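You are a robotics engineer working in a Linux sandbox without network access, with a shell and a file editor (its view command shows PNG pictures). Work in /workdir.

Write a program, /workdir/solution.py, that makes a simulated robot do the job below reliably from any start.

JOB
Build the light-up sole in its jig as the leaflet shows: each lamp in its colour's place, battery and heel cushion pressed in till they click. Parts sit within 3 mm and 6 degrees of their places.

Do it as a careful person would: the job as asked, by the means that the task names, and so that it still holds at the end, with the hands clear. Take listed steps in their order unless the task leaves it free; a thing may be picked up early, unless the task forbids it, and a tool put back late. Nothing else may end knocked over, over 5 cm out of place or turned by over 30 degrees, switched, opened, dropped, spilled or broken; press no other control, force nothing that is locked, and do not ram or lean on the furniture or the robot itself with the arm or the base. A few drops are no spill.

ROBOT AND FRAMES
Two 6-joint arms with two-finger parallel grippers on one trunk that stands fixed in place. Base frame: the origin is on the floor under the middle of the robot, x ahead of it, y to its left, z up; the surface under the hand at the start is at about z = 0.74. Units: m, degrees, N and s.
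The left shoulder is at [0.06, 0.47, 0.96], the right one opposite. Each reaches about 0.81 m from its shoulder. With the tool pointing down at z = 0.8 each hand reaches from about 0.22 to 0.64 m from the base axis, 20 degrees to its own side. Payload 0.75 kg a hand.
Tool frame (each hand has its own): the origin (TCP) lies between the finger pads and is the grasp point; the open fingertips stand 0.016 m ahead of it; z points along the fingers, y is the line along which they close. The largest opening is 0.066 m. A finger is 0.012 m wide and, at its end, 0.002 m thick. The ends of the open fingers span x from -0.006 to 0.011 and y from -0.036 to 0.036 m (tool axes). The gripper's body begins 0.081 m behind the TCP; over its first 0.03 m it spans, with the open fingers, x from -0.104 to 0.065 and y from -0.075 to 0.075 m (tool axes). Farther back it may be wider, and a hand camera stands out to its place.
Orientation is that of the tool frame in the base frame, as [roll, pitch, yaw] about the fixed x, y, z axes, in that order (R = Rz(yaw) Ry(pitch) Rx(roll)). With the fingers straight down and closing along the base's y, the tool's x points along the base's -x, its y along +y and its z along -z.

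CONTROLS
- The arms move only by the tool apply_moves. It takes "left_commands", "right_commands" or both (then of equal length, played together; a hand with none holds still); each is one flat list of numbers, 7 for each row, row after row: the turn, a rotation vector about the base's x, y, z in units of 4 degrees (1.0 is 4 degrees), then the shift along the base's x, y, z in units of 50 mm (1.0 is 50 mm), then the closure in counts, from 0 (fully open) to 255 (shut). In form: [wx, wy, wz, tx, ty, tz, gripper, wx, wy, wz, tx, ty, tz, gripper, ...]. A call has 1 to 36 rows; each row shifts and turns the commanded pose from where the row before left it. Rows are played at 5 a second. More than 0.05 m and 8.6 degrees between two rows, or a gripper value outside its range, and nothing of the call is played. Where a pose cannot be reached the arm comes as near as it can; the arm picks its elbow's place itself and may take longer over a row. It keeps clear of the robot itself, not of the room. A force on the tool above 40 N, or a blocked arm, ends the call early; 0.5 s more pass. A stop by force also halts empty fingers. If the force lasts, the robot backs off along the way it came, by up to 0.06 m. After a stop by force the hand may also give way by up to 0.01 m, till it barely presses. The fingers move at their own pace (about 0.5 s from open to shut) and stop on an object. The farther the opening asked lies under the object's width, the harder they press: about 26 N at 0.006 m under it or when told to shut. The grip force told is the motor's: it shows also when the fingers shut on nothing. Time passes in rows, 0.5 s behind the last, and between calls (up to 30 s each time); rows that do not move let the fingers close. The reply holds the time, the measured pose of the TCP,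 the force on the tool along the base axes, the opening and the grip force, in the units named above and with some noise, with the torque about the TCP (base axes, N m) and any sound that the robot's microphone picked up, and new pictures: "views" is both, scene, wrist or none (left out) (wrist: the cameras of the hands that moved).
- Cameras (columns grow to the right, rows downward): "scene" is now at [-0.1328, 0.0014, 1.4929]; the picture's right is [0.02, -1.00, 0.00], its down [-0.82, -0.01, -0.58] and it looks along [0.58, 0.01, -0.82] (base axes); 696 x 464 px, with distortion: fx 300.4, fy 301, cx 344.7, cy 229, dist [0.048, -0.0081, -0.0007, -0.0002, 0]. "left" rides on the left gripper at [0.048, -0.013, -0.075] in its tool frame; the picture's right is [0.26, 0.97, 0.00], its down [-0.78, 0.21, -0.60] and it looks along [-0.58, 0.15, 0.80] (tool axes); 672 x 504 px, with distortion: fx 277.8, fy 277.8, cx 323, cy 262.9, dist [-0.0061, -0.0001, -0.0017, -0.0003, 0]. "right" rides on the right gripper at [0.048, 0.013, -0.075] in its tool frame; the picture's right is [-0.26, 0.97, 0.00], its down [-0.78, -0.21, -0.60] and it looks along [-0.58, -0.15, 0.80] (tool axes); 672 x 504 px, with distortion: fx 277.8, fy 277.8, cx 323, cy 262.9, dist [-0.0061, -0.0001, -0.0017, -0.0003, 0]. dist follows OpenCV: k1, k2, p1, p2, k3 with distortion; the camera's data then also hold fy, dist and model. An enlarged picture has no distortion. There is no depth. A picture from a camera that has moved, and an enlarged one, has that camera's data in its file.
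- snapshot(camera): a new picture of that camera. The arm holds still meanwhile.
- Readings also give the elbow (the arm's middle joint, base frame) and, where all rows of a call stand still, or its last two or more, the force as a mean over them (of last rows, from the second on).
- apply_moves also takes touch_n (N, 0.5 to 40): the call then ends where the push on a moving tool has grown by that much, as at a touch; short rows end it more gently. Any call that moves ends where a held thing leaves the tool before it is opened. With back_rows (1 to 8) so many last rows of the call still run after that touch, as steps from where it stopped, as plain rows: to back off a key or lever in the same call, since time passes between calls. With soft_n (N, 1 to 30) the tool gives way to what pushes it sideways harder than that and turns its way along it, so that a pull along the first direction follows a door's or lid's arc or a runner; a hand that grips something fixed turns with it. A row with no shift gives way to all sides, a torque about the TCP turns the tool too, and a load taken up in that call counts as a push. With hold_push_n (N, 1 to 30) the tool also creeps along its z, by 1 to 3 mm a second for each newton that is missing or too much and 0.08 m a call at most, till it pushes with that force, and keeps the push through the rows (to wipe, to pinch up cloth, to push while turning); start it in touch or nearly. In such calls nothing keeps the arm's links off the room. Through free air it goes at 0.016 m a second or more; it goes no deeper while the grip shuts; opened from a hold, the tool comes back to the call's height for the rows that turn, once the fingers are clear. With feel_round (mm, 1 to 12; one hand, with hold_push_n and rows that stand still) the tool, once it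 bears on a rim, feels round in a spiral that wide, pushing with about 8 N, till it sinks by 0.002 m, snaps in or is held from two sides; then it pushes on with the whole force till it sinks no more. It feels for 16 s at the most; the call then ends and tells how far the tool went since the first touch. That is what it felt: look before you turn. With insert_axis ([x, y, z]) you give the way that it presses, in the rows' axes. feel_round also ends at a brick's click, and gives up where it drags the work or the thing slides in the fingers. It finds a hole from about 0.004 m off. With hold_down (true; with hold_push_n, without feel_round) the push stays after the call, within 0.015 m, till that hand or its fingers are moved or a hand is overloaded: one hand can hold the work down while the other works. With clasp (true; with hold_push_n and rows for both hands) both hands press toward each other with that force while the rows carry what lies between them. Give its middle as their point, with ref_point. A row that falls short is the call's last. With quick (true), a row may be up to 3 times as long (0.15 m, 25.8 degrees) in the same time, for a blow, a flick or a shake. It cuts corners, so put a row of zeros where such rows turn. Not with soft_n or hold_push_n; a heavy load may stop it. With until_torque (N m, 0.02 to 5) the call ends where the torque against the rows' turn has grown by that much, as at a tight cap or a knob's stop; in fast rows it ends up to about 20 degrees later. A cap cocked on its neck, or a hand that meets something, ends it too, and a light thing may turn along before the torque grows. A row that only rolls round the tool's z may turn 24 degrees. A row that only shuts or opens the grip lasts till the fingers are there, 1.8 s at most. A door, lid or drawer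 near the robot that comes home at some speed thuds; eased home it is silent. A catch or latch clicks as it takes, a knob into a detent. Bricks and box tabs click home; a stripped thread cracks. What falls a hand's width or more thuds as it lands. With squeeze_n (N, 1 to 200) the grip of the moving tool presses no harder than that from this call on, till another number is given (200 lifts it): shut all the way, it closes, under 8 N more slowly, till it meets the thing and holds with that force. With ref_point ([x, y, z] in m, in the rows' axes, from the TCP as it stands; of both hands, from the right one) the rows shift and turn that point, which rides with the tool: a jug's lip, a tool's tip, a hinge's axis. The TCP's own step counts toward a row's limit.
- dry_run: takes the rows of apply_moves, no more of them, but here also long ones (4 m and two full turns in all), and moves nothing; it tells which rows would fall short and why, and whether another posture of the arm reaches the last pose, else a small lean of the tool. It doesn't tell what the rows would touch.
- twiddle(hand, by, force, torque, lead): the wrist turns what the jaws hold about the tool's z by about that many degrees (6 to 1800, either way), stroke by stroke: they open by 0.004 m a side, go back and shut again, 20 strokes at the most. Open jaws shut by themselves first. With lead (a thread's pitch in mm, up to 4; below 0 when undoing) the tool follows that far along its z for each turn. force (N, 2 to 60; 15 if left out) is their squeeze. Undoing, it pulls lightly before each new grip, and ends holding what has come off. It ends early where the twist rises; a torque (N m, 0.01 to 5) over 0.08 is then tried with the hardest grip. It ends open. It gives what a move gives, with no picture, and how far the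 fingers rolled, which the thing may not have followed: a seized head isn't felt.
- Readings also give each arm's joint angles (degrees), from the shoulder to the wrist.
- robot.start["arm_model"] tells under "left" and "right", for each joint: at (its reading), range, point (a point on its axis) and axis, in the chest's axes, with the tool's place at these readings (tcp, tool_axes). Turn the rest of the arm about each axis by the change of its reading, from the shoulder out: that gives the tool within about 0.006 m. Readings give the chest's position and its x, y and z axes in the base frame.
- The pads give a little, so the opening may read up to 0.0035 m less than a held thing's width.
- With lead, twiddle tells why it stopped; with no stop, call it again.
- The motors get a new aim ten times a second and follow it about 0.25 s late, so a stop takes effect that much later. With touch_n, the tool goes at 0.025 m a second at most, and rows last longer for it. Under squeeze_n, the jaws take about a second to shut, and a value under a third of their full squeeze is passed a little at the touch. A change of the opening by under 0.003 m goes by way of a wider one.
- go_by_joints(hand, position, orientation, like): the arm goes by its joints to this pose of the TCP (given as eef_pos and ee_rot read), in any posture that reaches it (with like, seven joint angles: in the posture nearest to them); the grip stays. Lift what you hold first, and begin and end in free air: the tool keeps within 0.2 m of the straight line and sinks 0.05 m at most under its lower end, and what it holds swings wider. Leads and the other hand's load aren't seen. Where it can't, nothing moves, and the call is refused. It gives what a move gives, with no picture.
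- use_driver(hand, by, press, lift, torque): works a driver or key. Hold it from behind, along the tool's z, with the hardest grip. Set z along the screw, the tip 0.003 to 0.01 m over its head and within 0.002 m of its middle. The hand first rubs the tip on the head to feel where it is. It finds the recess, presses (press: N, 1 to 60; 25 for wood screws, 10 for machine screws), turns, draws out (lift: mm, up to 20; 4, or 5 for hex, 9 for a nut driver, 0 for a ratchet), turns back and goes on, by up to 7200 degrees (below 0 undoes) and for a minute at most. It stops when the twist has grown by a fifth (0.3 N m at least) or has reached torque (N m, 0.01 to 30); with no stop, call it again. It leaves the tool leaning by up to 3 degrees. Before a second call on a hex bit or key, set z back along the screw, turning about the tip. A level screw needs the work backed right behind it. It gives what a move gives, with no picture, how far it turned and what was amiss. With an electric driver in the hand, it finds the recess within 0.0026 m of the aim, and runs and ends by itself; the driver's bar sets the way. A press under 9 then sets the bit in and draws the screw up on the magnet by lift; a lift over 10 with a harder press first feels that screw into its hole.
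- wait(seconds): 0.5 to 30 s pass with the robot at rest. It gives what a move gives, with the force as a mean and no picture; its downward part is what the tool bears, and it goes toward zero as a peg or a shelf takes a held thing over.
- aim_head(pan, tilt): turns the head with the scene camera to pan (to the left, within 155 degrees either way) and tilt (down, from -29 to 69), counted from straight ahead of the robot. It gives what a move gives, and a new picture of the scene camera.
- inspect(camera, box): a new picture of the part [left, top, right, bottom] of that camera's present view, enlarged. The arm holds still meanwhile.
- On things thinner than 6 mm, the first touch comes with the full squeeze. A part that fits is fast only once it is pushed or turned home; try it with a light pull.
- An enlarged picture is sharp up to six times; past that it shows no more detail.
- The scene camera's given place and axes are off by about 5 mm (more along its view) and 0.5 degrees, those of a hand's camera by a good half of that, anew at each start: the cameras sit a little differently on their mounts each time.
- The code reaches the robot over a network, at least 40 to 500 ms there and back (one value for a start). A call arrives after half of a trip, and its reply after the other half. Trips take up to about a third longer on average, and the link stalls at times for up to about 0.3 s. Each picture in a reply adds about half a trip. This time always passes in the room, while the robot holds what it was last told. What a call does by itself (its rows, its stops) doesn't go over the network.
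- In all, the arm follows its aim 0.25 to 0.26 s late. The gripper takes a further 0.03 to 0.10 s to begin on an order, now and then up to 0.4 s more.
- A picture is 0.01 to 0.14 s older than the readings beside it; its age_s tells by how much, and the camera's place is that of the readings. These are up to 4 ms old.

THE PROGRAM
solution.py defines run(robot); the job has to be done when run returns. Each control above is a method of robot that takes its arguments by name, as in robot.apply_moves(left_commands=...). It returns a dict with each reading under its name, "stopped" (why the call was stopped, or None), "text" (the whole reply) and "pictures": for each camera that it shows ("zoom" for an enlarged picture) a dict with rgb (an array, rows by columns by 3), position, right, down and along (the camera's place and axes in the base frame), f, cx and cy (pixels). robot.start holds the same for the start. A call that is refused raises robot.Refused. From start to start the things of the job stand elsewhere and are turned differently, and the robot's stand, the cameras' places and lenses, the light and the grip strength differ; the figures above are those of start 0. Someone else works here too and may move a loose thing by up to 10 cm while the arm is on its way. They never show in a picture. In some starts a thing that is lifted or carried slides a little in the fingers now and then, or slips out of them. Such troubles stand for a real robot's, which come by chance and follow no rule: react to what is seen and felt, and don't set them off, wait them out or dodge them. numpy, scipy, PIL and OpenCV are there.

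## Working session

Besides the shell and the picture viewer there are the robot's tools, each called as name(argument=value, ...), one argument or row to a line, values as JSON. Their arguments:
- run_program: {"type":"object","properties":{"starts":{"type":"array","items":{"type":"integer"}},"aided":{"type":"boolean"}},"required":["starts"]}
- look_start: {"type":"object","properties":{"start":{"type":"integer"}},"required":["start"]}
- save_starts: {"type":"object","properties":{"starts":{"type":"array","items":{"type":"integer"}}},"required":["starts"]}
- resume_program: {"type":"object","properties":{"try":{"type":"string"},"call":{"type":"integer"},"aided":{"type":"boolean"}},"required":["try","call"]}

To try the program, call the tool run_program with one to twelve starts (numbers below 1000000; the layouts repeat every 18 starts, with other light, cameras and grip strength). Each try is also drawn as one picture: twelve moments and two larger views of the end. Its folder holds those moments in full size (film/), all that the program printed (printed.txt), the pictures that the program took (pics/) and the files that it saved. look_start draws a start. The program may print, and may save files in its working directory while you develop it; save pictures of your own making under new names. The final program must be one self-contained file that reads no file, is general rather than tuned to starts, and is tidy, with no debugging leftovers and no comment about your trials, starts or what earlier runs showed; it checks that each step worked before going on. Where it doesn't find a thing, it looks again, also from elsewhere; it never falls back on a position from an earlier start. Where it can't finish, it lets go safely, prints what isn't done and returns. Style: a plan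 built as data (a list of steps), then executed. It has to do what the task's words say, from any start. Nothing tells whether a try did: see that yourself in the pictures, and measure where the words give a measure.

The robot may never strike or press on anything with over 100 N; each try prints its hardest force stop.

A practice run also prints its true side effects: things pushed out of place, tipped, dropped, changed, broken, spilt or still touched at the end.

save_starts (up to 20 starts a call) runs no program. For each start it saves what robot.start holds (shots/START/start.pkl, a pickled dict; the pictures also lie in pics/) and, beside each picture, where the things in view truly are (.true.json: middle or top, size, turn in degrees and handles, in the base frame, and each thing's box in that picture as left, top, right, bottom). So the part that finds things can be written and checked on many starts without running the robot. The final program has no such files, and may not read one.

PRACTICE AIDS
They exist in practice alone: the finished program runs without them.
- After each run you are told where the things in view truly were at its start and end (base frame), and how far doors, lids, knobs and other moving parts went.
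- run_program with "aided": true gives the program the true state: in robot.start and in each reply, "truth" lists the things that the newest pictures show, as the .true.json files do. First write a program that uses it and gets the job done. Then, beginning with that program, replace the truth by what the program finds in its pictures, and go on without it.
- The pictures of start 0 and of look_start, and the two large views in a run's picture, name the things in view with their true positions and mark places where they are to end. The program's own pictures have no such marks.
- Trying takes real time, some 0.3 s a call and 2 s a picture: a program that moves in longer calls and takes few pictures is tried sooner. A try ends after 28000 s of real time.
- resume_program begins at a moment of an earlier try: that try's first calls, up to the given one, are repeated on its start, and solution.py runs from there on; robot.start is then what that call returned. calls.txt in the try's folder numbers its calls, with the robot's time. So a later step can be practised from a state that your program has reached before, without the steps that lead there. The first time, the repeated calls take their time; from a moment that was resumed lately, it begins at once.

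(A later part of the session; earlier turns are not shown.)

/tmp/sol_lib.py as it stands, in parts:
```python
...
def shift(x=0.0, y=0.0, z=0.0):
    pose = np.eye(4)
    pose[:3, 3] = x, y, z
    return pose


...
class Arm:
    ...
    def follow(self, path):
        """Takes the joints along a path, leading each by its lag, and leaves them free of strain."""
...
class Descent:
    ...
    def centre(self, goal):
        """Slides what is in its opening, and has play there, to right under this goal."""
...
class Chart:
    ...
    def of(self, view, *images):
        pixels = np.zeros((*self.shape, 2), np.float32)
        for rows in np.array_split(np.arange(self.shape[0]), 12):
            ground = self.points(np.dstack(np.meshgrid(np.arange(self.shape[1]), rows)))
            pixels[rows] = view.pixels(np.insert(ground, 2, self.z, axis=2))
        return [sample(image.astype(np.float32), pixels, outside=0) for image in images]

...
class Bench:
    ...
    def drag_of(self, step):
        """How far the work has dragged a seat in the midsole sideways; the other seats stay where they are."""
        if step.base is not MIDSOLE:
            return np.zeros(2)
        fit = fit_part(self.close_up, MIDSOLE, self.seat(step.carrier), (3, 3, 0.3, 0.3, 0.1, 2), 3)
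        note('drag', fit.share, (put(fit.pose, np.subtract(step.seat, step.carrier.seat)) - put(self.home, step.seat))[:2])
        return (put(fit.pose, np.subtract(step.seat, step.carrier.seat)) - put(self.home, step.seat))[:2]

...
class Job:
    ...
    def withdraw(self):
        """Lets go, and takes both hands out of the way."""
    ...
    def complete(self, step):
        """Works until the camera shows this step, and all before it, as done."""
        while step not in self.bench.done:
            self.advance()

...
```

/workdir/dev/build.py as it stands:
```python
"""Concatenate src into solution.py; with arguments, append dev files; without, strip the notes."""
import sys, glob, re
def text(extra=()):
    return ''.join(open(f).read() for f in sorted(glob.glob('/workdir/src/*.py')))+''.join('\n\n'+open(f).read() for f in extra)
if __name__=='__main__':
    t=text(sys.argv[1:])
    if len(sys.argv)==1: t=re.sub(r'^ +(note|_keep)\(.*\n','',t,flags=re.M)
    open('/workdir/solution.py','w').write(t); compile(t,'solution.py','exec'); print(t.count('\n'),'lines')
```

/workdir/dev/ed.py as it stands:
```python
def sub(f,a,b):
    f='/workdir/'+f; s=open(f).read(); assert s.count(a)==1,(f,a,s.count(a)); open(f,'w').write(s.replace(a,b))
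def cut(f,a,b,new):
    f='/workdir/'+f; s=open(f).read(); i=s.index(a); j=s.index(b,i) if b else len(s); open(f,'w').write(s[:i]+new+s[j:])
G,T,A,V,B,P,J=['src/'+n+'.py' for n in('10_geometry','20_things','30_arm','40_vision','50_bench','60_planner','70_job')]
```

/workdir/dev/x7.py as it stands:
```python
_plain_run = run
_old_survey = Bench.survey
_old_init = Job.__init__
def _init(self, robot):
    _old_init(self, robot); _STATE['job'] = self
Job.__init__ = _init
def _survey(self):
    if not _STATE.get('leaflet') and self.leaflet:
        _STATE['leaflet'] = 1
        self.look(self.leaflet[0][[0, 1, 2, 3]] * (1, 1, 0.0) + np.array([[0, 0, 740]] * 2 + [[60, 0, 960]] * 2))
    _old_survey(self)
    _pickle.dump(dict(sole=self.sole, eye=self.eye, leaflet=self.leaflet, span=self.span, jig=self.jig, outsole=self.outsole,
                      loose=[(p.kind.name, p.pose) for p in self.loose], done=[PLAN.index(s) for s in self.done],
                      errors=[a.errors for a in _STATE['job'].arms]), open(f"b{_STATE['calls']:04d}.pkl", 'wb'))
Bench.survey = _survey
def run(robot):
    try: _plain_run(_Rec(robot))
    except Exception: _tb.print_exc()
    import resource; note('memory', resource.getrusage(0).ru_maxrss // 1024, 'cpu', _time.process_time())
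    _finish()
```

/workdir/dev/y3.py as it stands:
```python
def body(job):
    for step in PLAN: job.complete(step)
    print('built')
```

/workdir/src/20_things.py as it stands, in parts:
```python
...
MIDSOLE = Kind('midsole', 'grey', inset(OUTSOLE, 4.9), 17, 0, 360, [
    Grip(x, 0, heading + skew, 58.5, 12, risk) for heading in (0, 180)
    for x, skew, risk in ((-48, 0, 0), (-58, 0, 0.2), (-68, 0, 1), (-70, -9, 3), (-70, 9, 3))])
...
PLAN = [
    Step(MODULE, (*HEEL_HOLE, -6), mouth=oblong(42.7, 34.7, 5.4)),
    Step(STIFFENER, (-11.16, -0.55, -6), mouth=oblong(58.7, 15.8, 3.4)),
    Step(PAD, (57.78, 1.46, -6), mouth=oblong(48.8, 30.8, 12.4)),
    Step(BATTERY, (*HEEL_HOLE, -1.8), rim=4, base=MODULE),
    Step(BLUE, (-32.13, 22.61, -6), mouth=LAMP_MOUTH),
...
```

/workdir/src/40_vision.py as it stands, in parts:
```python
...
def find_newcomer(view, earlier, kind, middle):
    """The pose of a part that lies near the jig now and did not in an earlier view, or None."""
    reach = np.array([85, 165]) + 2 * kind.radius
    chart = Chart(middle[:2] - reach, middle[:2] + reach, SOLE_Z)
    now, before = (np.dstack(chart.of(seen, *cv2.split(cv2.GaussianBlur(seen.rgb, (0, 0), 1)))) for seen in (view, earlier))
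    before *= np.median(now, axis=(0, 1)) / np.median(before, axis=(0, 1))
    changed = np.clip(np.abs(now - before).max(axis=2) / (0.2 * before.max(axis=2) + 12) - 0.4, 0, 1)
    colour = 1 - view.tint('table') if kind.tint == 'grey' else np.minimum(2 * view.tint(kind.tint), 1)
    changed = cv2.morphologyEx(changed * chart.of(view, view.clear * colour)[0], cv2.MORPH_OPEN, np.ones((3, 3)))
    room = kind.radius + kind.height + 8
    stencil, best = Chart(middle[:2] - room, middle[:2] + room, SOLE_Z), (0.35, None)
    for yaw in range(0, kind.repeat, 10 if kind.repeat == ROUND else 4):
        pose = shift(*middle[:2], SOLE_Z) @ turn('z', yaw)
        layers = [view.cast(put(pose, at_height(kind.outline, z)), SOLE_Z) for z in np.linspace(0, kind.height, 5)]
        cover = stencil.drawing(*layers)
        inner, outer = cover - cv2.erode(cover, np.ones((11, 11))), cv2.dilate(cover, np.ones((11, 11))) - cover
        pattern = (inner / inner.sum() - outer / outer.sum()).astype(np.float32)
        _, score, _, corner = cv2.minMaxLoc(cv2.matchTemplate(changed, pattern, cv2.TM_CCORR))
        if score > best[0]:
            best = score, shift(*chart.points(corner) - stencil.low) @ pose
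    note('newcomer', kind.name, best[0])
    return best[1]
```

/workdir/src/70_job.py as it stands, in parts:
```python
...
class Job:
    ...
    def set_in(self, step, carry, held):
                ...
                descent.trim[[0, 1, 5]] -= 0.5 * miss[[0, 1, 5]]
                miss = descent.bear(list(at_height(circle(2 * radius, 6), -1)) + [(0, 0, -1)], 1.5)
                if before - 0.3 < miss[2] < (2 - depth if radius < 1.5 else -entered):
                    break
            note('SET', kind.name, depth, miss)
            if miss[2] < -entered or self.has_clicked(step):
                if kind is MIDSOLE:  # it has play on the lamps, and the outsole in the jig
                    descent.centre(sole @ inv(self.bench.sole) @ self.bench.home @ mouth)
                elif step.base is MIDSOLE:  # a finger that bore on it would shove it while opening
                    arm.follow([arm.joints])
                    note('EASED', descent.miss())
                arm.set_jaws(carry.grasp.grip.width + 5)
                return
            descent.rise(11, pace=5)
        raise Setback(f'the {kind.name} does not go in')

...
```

```bash
cd /workdir/dev; cut -c1-170 ../runs/040_start125/notes.txt
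```

```text
[7] rise midsole 0.93 0.09 4.83 2.71
[7] rise midsole 0.93 0.09 4.83 2.71
[7] PRESS midsole left Rise(low=np.float64(0.09248675370672998), high=np.float64(4.831210102923276), where=array([93.7 , 20.65])) 10.0
[10]     sink 11 [0.08 1.18 6.67 0.11 0.03 0.12] [-0.14  0.66  0.89 -0.06 -0.51  0.02]
[11]     sink 9 [ 0.09  1.05  5.4   0.06 -0.02  0.13] [-0.17  0.74  0.8  -0.06 -0.58  0.05]
[12]     sink 7 [ 0.    1.05  5.13  0.07 -0.    0.13] [-0.21  0.79  0.55 -0.07 -0.36  0.09]
[13]     bear 0 [-0.18 -0.59  3.46 -0.01 -0.31 -0.12] [ 7.1 -4.2  3.1]
[14]     bear 1 [-1.11 -0.3   1.74  0.19  0.29 -0.21] [-21.1  16.1   4.7]
[15]     bear 2 [-0.47 -0.51  0.88 -0.15 -0.11 -0.17] [-19.4  14.6   5.9]
[16]     bear 3 [ 0.23  0.08  0.03  0.22 -0.36 -0.07] [-16.9  13.9   6.6]
[23] rise midsole 0.93 -0.06 0.35 1.1
[23] DONE midsole
[26] rise midsole 0.93 -0.05 0.36 1.11
[26] rise heel cushion 1.0 -0.59 0.68 0.44
[26] drag 0.93 [-1.61 -0.52]
[26] PRESS heel cushion left Rise(low=np.float64(-0.5936291424896787), high=np.float64(0.6809133635544988), where=array([-7.23, 10.46])) 0.0
[31]     sink 11 [ 1.27  0.07 12.19 -0.31 -0.38  0.09] [-0.17  0.23  0.67  0.1  -0.43 -0.04]
[32]     sink 9 [ 1.34  0.13 10.28 -0.35 -0.48  0.09] [-0.21  0.19  0.67  0.08 -0.5  -0.03]
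[33]     sink 7 [ 0.14  0.16  7.72 -0.06 -0.29 -0.16] [-0.13  0.31  0.48 -0.09 -0.13 -0.1 ]
[34]     bear 0 [ 0.38 -0.2   1.51 -0.13 -0.25 -0.13] [0.  0.5 3.8]
[35] HEARD snap
[35]     bear 1 [ 0.23 -0.5   0.26 -0.13 -0.25 -0.09] [-13.7   8.8   4. ]
[42] rise midsole 0.93 -0.09 0.27 1.17
[42] rise heel cushion 1.0 -0.92 -0.77 0.07
[42] drag 0.93 [-1.75 -0.43]
[42] PRESS heel cushion left Rise(low=np.float64(-0.924936744623956), high=np.float64(-0.7727691221133508), where=array([-2.57, 12.78])) 0.0
[45]     sink 11 [ 1.67 -0.18 14.26 -0.17 -0.32  0.11] [-0.13  0.29  0.13 -0.01  0.16  0.05]
[46]     sink 9 [ 1.35 -0.02 10.56 -0.17 -0.35  0.1 ] [-0.16  0.31  0.29 -0.02 -0.03  0.08]
[47]     sink 7 [ 1.22 -0.21  9.1  -0.21 -0.4   0.09] [-0.17  0.25  0.2  -0.01  0.05  0.1 ]
[48]     bear 0 [ 0.54 -0.6   0.67 -0.25 -0.3  -0.21] [ 2.6 -1.1  4. ]
[49]     bear 1.5 [-1.43 -0.33  0.   -0.03 -0.04 -0.22] [-21.2  10.1   9.7]
[50]     bear 1.5 [-1.33 -0.39 -0.03 -0.06  0.02 -0.2 ] [-19.2   9.2   8.5]
[51]     bear 1.5 [-1.21 -0.43  0.05  0.05  0.23 -0.2 ] [-21.2   9.6   9.5]
[52]     bear 1.5 [-1.01 -0.5  -0.12  0.07  0.33 -0.18] [-22.1  10.    8.6]
[53]     bear 1.5 [ 0.44 -0.56 -0.06  0.03  0.29 -0.09] [-22.9  10.2   9. ]
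[54]     bear 1.5 [ 0.67 -0.57 -0.04  0.02  0.27  0.31] [-18.    8.    9.3]
[54] CENTRED 5 [ 0.67 -0.57 -0.04  0.02  0.27  0.31]
[61] rise midsole 0.92 -0.03 0.37 1.08
[61] rise heel cushion 1.0 -0.64 -0.5 0.07
[61] drag 0.92 [-0.38 -0.48]
[61] DONE heel cushion
[61] memory 179 cpu 2.15
```

View /workdir/runs/040_start125/film.png

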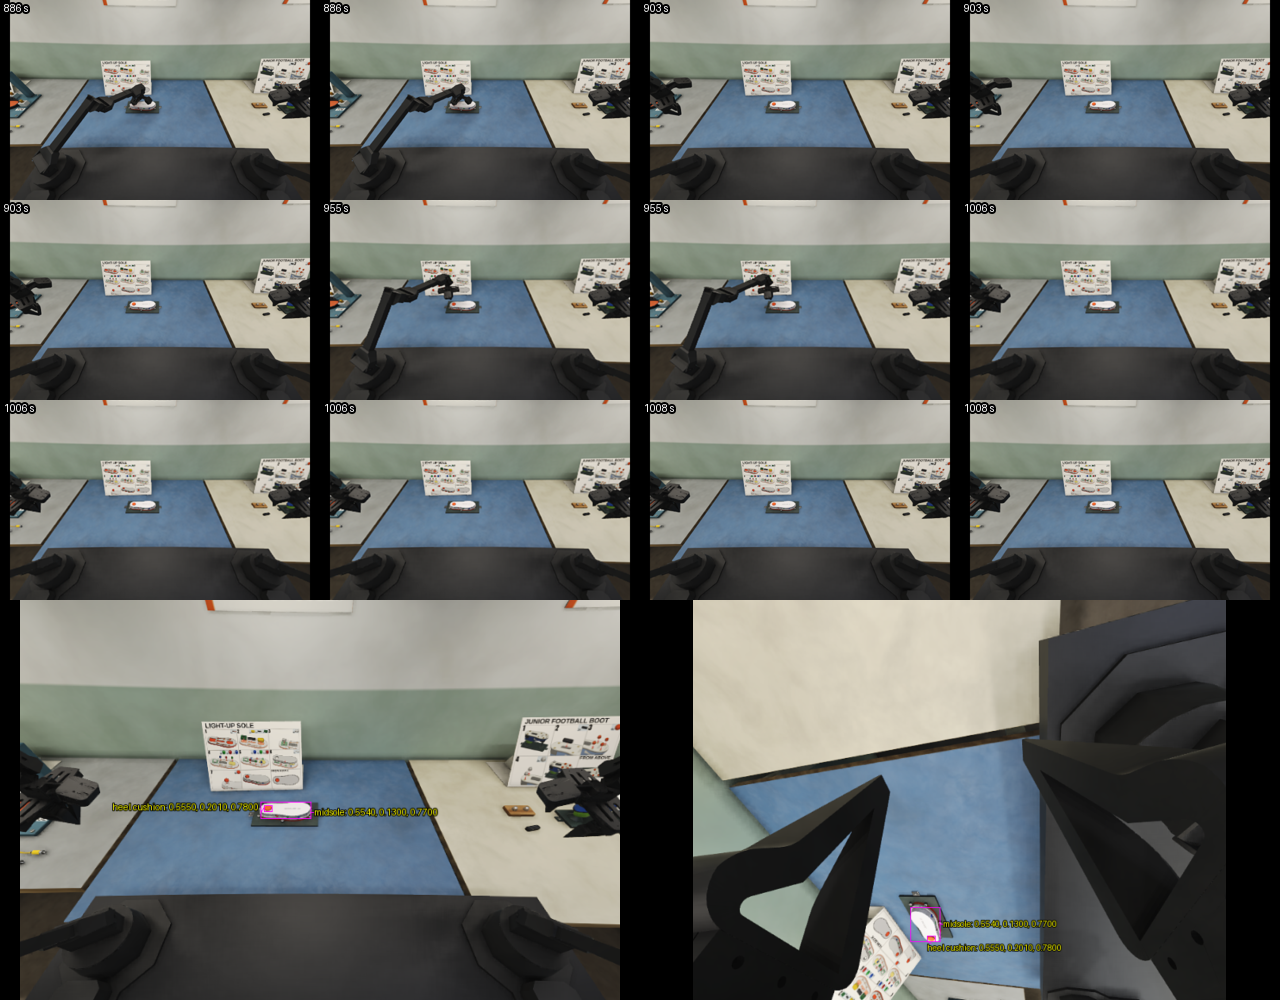

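```bash
cd /workdir/dev; python3 mk_mid.py 032_start126 484 y3.py
```

```text
(no output)
```

resume_program(
  try="032_start126",
  call=484,
)

```text
start 126: the program ran to its end; ended at 955 s after 45 calls; force stops 0; side effects: none; picture: runs/041_start126/film.png
truly, at the start (base frame, m): flasher module middle [0.403, 0.099, 0.745], turned 72.0 degrees; sole stiffener middle [0.588, 0.345, 0.747], turned 167.0 degrees; forefoot pad middle [0.655, 0.228, 0.747], turned -148.0 degrees; lamp capsule middle [0.352, -0.193, 0.747], turned 78.0 degrees; lamp capsule middle [0.499, 0.051, 0.747], turned 55.0 degrees; lamp capsule middle [0.535, -0.239, 0.747], turned 109.0 degrees; lamp capsule middle [0.408, -0.029, 0.747], turned 159.0 degrees; lamp capsule middle [0.459, -0.009, 0.747], turned -132.0 degrees; lamp capsule middle [0.444, -0.084, 0.747], turned -163.0 degrees; midsole middle [0.61, -0.269, 0.748], turned -93.0 degrees; flasher battery middle [0.526, 0.207, 0.745], turned -64.0 degrees; heel cushion middle [0.482, 0.104, 0.745], turned -2.0 degrees; outsole middle [0.605, 0.03, 0.755], turned -90.0 degrees
truly, at the end (base frame, m): lamp capsule middle [0.579, 0.061, 0.763], turned 127.0 degrees; lamp capsule middle [0.576, -0.027, 0.763], turned 157.0 degrees; lamp capsule middle [0.574, 0.017, 0.763], turned -144.0 degrees; midsole middle [0.604, 0.03, 0.77], turned -89.0 degrees; heel cushion middle [0.603, 0.101, 0.78], turned -3.0 degrees
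built
```

```bash
cd /workdir/dev; cut -c1-150 ../runs/041_start126/notes.txt; cat > y4.py <<'EOF'
def body(job):
    job.presses[PLAN[-2]]=2
    job.bench.stages=[dict(p) for p in job.bench.stages]
    d=_pickle.loads(__import__('base64').b64decode(_STAGE))
    job.bench.stages[10]=dict(rgb=cv2.imdecode(d['rgb'],1),f=d['focal'][0],fy=d['focal'][1],cx=d['centre'][0],cy=d['centre'][1],dist=d['bend'])
    try:
        for step in PLAN: job.complete(step)
        print('built')
    except Setback as s:
        job.withdraw(); print('gave up', s)
EOF
python3 -c "
import base64;print('_STAGE=',base64.b64encode(open('/workdir/runs/032_start125/v0424_check.pkl','rb').read()))" >> y4.py; python3 mk_mid.py 032_start125 490 y4.py
```

```text
[7] rise midsole 0.92 0.1 0.36 2.33
[7] rise heel cushion 1.0 -1.4 -1.22 0.14
[7] drag 0.92 [-3.32 -0.61]
[7] PRESS heel cushion left Rise(low=np.float64(-1.4042471499048172), high=np.float64(-1.222475034881052), where=array([ 4.9 , 12.02])) 25.0
[10]     sink 11 [ 0.21  0.3  10.72  0.05  0.1  -0.11] [-0.12  0.68  0.04  0.03  0.37 -0.11]
[11]     sink 9 [ 0.08  0.33 10.51  0.08  0.13 -0.12] [-0.14  0.57 -0.08  0.    0.66 -0.11]
[12]     sink 7 [ 0.2   0.1   8.09  0.1   0.11 -0.1 ] [-0.14  0.57 -0.08 -0.01  0.66 -0.15]
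[13]     bear 0 [ 0.62  0.05  1.07  0.12  0.08 -0.08] [-5.6  3.4  4.7]
[14]     bear 1.5 [-0.17 -1.6   0.77 -0.03 -0.26 -0.09] [-22.8  10.8   8. ]
[15]     bear 1.5 [-0.06 -1.58  0.71 -0.03 -0.26 -0.02] [-12.2   5.7   8.9]
[16]     bear 1.5 [ 0.07 -1.59  0.74 -0.12 -0.25 -0.02] [-3.1 -0.4 10.4]
[17]     bear 1.5 [ 0.26 -1.52  0.63 -0.21 -0.25 -0.02] [ 4.8 -5.7  9.4]
[18]     bear 1.5 [ 0.17 -1.5   0.63 -0.25 -0.22 -0.01] [ 2.1 -3.7  9.6]
[19]     bear 1.5 [ 0.28 -1.4   0.58 -0.42 -0.24 -0.02] [ 15.7 -11.1  10.2]
[19] CENTRED 5 [ 0.28 -1.4   0.58 -0.42 -0.24 -0.02]
[26] rise midsole 0.93 0.05 0.35 2.15
[26] rise heel cushion 1.0 -1.27 -1.06 0.28
[26] drag 0.92 [-2.64 -0.14]
[26] PRESS heel cushion left Rise(low=np.float64(-1.2661133093666557), high=np.float64(-1.0574085409981304), where=array([ 2.29, 12.75])) 25.0
[29]     sink 11 [ 3.03 -0.07 12.69 -0.11 -0.36  0.22] [-0.16  0.81 -0.48 -0.18  0.21  0.23]
[30]     sink 9 [ 0.88  0.22  8.03 -0.07 -0.14  0.01] [-0.19  0.94 -0.34 -0.04  0.2   0.05]
[31]     sink 7 [ 0.75  0.02  7.62 -0.06 -0.19 -0.13] [-0.2   0.96 -0.65 -0.06  0.47 -0.04]
[32]     bear 0 [-0.29  0.28  2.65 -0.16 -0.19 -0.11] [ 4.4 -2.8  4.6]
[33]     bear 1.5 [-2.12 -0.44  0.83 -0.13 -0.2  -0.03] [-21.7  11.9   7.8]
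[34]     bear 1.5 [-1.16 -0.58  0.86 -0.16 -0.28  0.03] [-22.4  11.5   8. ]
[35]     bear 1.5 [-0.33 -0.87  0.72 -0.2  -0.28  0.01] [-18.4   8.7   7.4]
[36]     bear 1.5 [ 0.53 -1.09  0.98 -0.21 -0.28 -0.05] [-22.6  11.3   7.8]
[37]     bear 1.5 [ 0.66 -1.11  0.9  -0.21 -0.29 -0.05] [-12.5   5.8   7.1]
[38]     bear 1.5 [ 0.77 -1.13  0.68 -0.32 -0.32  0.04] [12.1 -6.9 10.3]
[38] CENTRED 5 [ 0.77 -1.13  0.68 -0.32 -0.32  0.04]
[45] rise midsole 0.92 0.08 0.42 2.16
[45] rise heel cushion 1.0 -1.22 -0.91 0.34
[45] drag 0.92 [-2.31  0.08]
[45] DONE heel cushion
[45] memory 178 cpu 2.2
```

resume_program(
  try="032_start125",
  call=490,
)

```text
start 125: the program ran to its end; ended at 1023 s after 67 calls; force stops 0; side effects: none; picture: runs/042_start125/film.png
truly, at the start (base frame, m): flasher module middle [0.651, 0.117, 0.745], turned 161.0 degrees; sole stiffener middle [0.333, 0.322, 0.747], turned -59.0 degrees; forefoot pad middle [0.631, 0.549, 0.747], turned 36.0 degrees; lamp capsule middle [0.618, -0.054, 0.747], turned 126.0 degrees; lamp capsule middle [0.442, -0.004, 0.747], turned -82.0 degrees; lamp capsule middle [0.583, -0.08, 0.747], turned -75.0 degrees; lamp capsule middle [0.397, 0.19, 0.747], turned 63.0 degrees; lamp capsule middle [0.435, 0.05, 0.747], turned 124.0 degrees; lamp capsule middle [0.285, -0.041, 0.747], turned -160.0 degrees; midsole middle [0.573, -0.224, 0.748], turned -164.0 degrees; flasher battery middle [0.466, 0.38, 0.745], turned -65.0 degrees; heel cushion middle [0.525, 0.372, 0.745], turned 23.0 degrees; outsole middle [0.555, 0.13, 0.755], turned -90.0 degrees; leaflet middle [0.796, 0.279, 0.873], turned -88.0 degrees
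truly, at the end (base frame, m): lamp capsule middle [0.53, 0.162, 0.763], turned 174.0 degrees; lamp capsule middle [0.524, 0.074, 0.763], turned -49.0 degrees; lamp capsule middle [0.523, 0.118, 0.763], turned -142.0 degrees; midsole middle [0.554, 0.13, 0.77], turned -91.0 degrees; heel cushion middle [0.555, 0.201, 0.78], turned 18.0 degrees
solution.py:917: RuntimeWarning: invalid value encountered in divide
  before *= np.median(now, axis=(0, 1)) / np.median(before, axis=(0, 1))
Looking again: no midsole is to be seen within reach.
built
```

```bash
cd /workdir/dev; python3 - <<'EOF'
from ed import *
sub(V,"""    now, before = (np.dstack(chart.of(seen, *cv2.split(cv2.GaussianBlur(seen.rgb, (0, 0), 1)))) for seen in (view, earlier))
    before *= np.median(now, axis=(0, 1)) / np.median(before, axis=(0, 1))
""","""    now, before = (np.dstack(chart.of(seen, *cv2.split(cv2.GaussianBlur(seen.rgb, (0, 0), 1))))
                   for seen in (view, earlier))
    before *= np.median(view.rgb, axis=(0, 1)) / np.median(earlier.rgb, axis=(0, 1))
""")
sub(J,"""                elif step.base is MIDSOLE:  # a finger that bore on it would shove it while opening
                    arm.follow([arm.joints])
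""","""                elif step.base is MIDSOLE:
                    descent.centre(shift(*-self.bench.drag_of(step)) @ descent.goal)
                    arm.follow([arm.joints])  # a finger that bore on the midsole would shove it while opening
""")
EOF
grep -h newcomer ../runs/0[23]*/notes.txt | head -20; python3 mk_mid.py 032_start125 490 y4.py
```

```text
[547] newcomer flasher module 0.5
[595] newcomer forefoot pad 0.35
[612] newcomer forefoot pad 0.35
[629] newcomer forefoot pad 0.35
[646] newcomer forefoot pad 0.35
[663] newcomer forefoot pad 0.35
[680] newcomer forefoot pad 0.35
[97] newcomer stiffener 0.54
[255] newcomer stiffener 0.35
[272] newcomer stiffener 0.35
[289] newcomer stiffener 0.35
[306] newcomer stiffener 0.35
[323] newcomer stiffener 0.35
[340] newcomer stiffener 0.35
[357] newcomer stiffener 0.35
[316] newcomer green lamp 0.68
[501] newcomer flasher module 0.77
[74] newcomer stiffener 0.35
[460] newcomer heel cushion 0.35
[87] newcomer stiffener 0.35
```

resume_program(
  try="032_start125",
  call=490,
)

```text
start 125: the program ran to its end; ended at 1037 s after 80 calls; force stops 0; side effects: none; picture: runs/043_start125/film.png
truly, at the start (base frame, m): flasher module middle [0.651, 0.117, 0.745], turned 161.0 degrees; sole stiffener middle [0.333, 0.322, 0.747], turned -59.0 degrees; forefoot pad middle [0.631, 0.549, 0.747], turned 36.0 degrees; lamp capsule middle [0.618, -0.054, 0.747], turned 126.0 degrees; lamp capsule middle [0.442, -0.004, 0.747], turned -82.0 degrees; lamp capsule middle [0.583, -0.08, 0.747], turned -75.0 degrees; lamp capsule middle [0.397, 0.19, 0.747], turned 63.0 degrees; lamp capsule middle [0.435, 0.05, 0.747], turned 124.0 degrees; lamp capsule middle [0.285, -0.041, 0.747],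 turned -160.0 degrees; midsole middle [0.573, -0.224, 0.748], turned -164.0 degrees; flasher battery middle [0.466, 0.38, 0.745], turned -65.0 degrees; heel cushion middle [0.525, 0.372, 0.745], turned 23.0 degrees; outsole middle [0.555, 0.13, 0.755], turned -90.0 degrees; leaflet middle [0.796, 0.279, 0.873], turned -88.0 degrees
truly, at the end (base frame, m): lamp capsule middle [0.529, 0.162, 0.763], turned 173.0 degrees; lamp capsule middle [0.525, 0.074, 0.763], turned -45.0 degrees; lamp capsule middle [0.523, 0.118, 0.763], turned -141.0 degrees; midsole middle [0.555, 0.13, 0.77], turned -90.0 degrees; heel cushion middle [0.555, 0.201, 0.78], turned 17.0 degrees
built
```

```bash
cd /workdir/dev; cut -c1-190 ../runs/043_start125/notes.txt; grep -l "newcomer.* 0.35" ../runs/0[23]*/notes.txt
```

```text
[7] rise midsole 0.93 0.09 4.84 2.73
[7] rise midsole 0.93 0.09 4.84 2.73
[7] newcomer midsole 0.54
[7] PLAN midsole left False 2.6 58.5 tilt 25.0 12 66.0 [535.23 128.65 770.  ] [21.46 47.55 71.7  29.69 53.8  93.27] [ 37.7   36.43 101.89  39.96  30.17  95.1 ]
[9] loose midsole 0.92 262 [ 6.01  2.26 -4.69 -1.4  -0.79  1.36]
[11]     sink 17 [ 1.26 -0.21 19.88 -0.16 -0.52 -0.15] [-0.06  0.21  0.43  0.07 -0.12 -0.34]
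[12]     sink 3 [ 1.57 -0.28  5.78 -0.22 -0.58 -0.13] [-0.15  0.21  0.33  0.12 -0.04 -0.45]
[13]     sink 1 [ 1.07 -0.19  2.3  -0.18 -0.53 -0.14] [-0.17  0.32  0.24  0.09  0.02 -0.49]
[14]     sink 0 [ 0.34 -0.2   0.36 -0.21 -0.51 -0.12] [-0.18  0.36  0.33  0.18 -0.04 -0.64]
[15] grip midsole 58.5 58.1 32.6
[16] held 0.81 173 [ 0.31  0.02 -0.31  0.47  0.3   0.1 ]
[20]     sink 4 [-1.29  0.45  5.24  0.16  0.04 -0.3 ] [ 0.2   0.24  0.45 -0.46  0.38  0.23]
[21]     bear 1.5 [-1.35 -0.15  0.5   0.07  0.   -0.37] [-8.6  7.  11. ]
[28] rise flasher module 1.0 -0.44 0.24 0.29
[28] rise stiffener 0.95 -0.43 -0.31 0.11
[28] rise forefoot pad 1.0 -0.18 0.39 0.49
[28] rise battery 1.0 -0.86 -0.73 0.29
[28] rise blue lamp 0.78 -0.05 -0.04 0.13
[28] rise red lamp 1.0 0.51 0.54 0.26
[28] rise green lamp 1.0 0.69 0.72 0.21
[28] rise red lamp 1.0 0.7 0.72 0.1
[28] rise green lamp 0.8 -0.49 -0.47 0.63
[28] rise blue lamp 0.76 -0.71 -0.69 0.36
[28] rise midsole 0.41 -16.67 6.17 7.28
[28] PLAN midsole left True 0.26 58.5 tilt 25.0 12 66.0 [389.17  59.76 740.  ] [ 37.72  36.45 101.83  39.96  30.33  94.81] [21.03 48.53 71.48 29.88 52.41 94.38]
[30] loose midsole 0.91 256 [-0.54 -0.32  0.92 -0.04 -0.07  0.09]
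[32]     sink 17 [ 1.05  0.04 19.18 -0.05 -0.19 -0.34] [-0.2   0.34  0.15 -0.26  0.4  -0.16]
[33]     sink 3 [ 0.7  -0.81  4.66 -0.09 -0.09  0.08] [-0.13  0.32  0.2  -0.2   0.33  0.11]
[34]     sink 1 [ 0.93 -1.06  2.98 -0.17 -0.15  0.12] [-0.11  0.25  0.2  -0.13  0.27  0.14]
[35]     sink 0 [ 0.87 -1.5   1.86 -0.28 -0.21  0.09] [-0.03  0.24  0.19  0.02  0.19  0.06]
[36]     sink -0.5 [ 0.4  -1.24  0.93 -0.22 -0.19 -0.06] [ 0.21  0.25  0.12 -0.15  0.29  0.17]
[37]     sink -1 [ 0.77 -1.3   0.3  -0.36 -0.31 -0.14] [ 0.18  0.29  0.07  0.11  0.24 -0.22]
[38] grip midsole 58.5 58.1 32.9
[39] held 0.86 185 [ 0.74  0.18  0.37 -0.1  -0.06 -0.32]
[43] held 0.86 185 [ 0.03 -0.    0.15  0.04 -0.24  0.13]
[43] base 0.89 247 [-0.42 -0.36 -0.47 -0.29 -0.13 -0.01]
[45]     sink 6 [ 1.03  0.34  6.97  0.08 -0.35 -0.02] [ 0.12  0.35  0.42 -0.17 -0.13 -0.02]
[46]     sink 4 [ 0.75  0.03  5.69  0.03 -0.29 -0.03] [-0.1   0.32  0.3  -0.16  0.07  0.01]
[47]     sink 3 [ 0.53  0.03  4.06  0.05 -0.24 -0.02] [-0.11  0.35  0.27 -0.17  0.12  0.01]
[48]     sink 2.5 [ 0.34  0.04  3.32  0.04 -0.2   0.01] [-0.13  0.34  0.29 -0.15  0.15  0.02]
[49]     bear 1.5 [-0.72  0.58 -5.82  0.25 -0.08 -0.21] [-3.5  1.5  3.1]
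[50]     bear 1.5 [-1.38  0.85 -6.78  0.3   0.15 -0.17] [-1.9  1.2  3.5]
[51]     bear 1.5 [-1.37  0.83 -7.    0.36  0.22 -0.16] [-7.3  2.8  3.3]
[51] SET midsole 9 [-1.37  0.83 -7.    0.36  0.22 -0.16]
[52]     bear 1.5 [-1.43  0.44 -8.1   0.41  0.47 -0.01] [-16.9   5.4   3. ]
[53]     bear 1.5 [-0.83  0.07 -8.36  0.44  0.53 -0.11] [-17.6   6.    3.2]
[54]     bear 1.5 [-0.61 -0.04 -8.34  0.43  0.52 -0.11] [-15.2   5.2   4.5]
[55]     bear 1.5 [-0.1  -0.27 -8.42  0.46  0.53 -0.24] [-17.1   5.4   3.4]
[55] CENTRED 4 [-0.1  -0.27 -8.42  0.46  0.53 -0.24]
[62] rise midsole 0.93 -0.14 0.32 1.86
[62] DONE midsole
[65] rise midsole 0.93 -0.14 0.32 1.85
[65] rise heel cushion 1.0 1.24 2.66 0.81
[65] drag 0.93 [ 0.08 -0.41]
[65] PRESS heel cushion left Rise(low=np.float64(1.2361172647095149), high=np.float64(2.6622468596467854), where=array([ 0.62, 12.57])) 0.0
[69]     sink 11 [ 1.55 -0.18 12.84 -0.11 -0.2   0.13] [-0.13  0.51  0.    0.    0.22  0.07]
[70]     sink 9 [ 1.66 -0.45 11.45 -0.17 -0.32  0.11] [-0.14  0.45 -0.1  -0.01  0.24  0.11]
[71]     sink 7 [ 0.87  0.12  8.08 -0.14 -0.27  0.11] [-0.17  0.44  0.07 -0.01  0.14  0.13]
[72]     bear 0 [ 0.51  0.1   1.46 -0.16 -0.3   0.1 ] [1.1 0.5 4.2]
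[73] HEARD snap
[73]     bear 1 [ 0.27 -0.01  0.25 -0.01 -0.4  -0.07] [ 4.5 -2.1  6.6]
[80] rise midsole 0.93 -0.02 0.39 1.7
[80] rise heel cushion 1.0 0.74 0.87 0.46
[80] drag 0.93 [-0.03 -0.36]
[80] DONE heel cushion
[80] memory 185 cpu 4.85
../runs/021_start26/notes.txt
../runs/022_start18/notes.txt
../runs/025_start30/notes.txt
../runs/025_start47/notes.txt
../runs/028_start69/notes.txt
```

```bash
cd /workdir; python3 dev/build.py dev/hook.py dev/x7.py
```

```text
1726 lines
```

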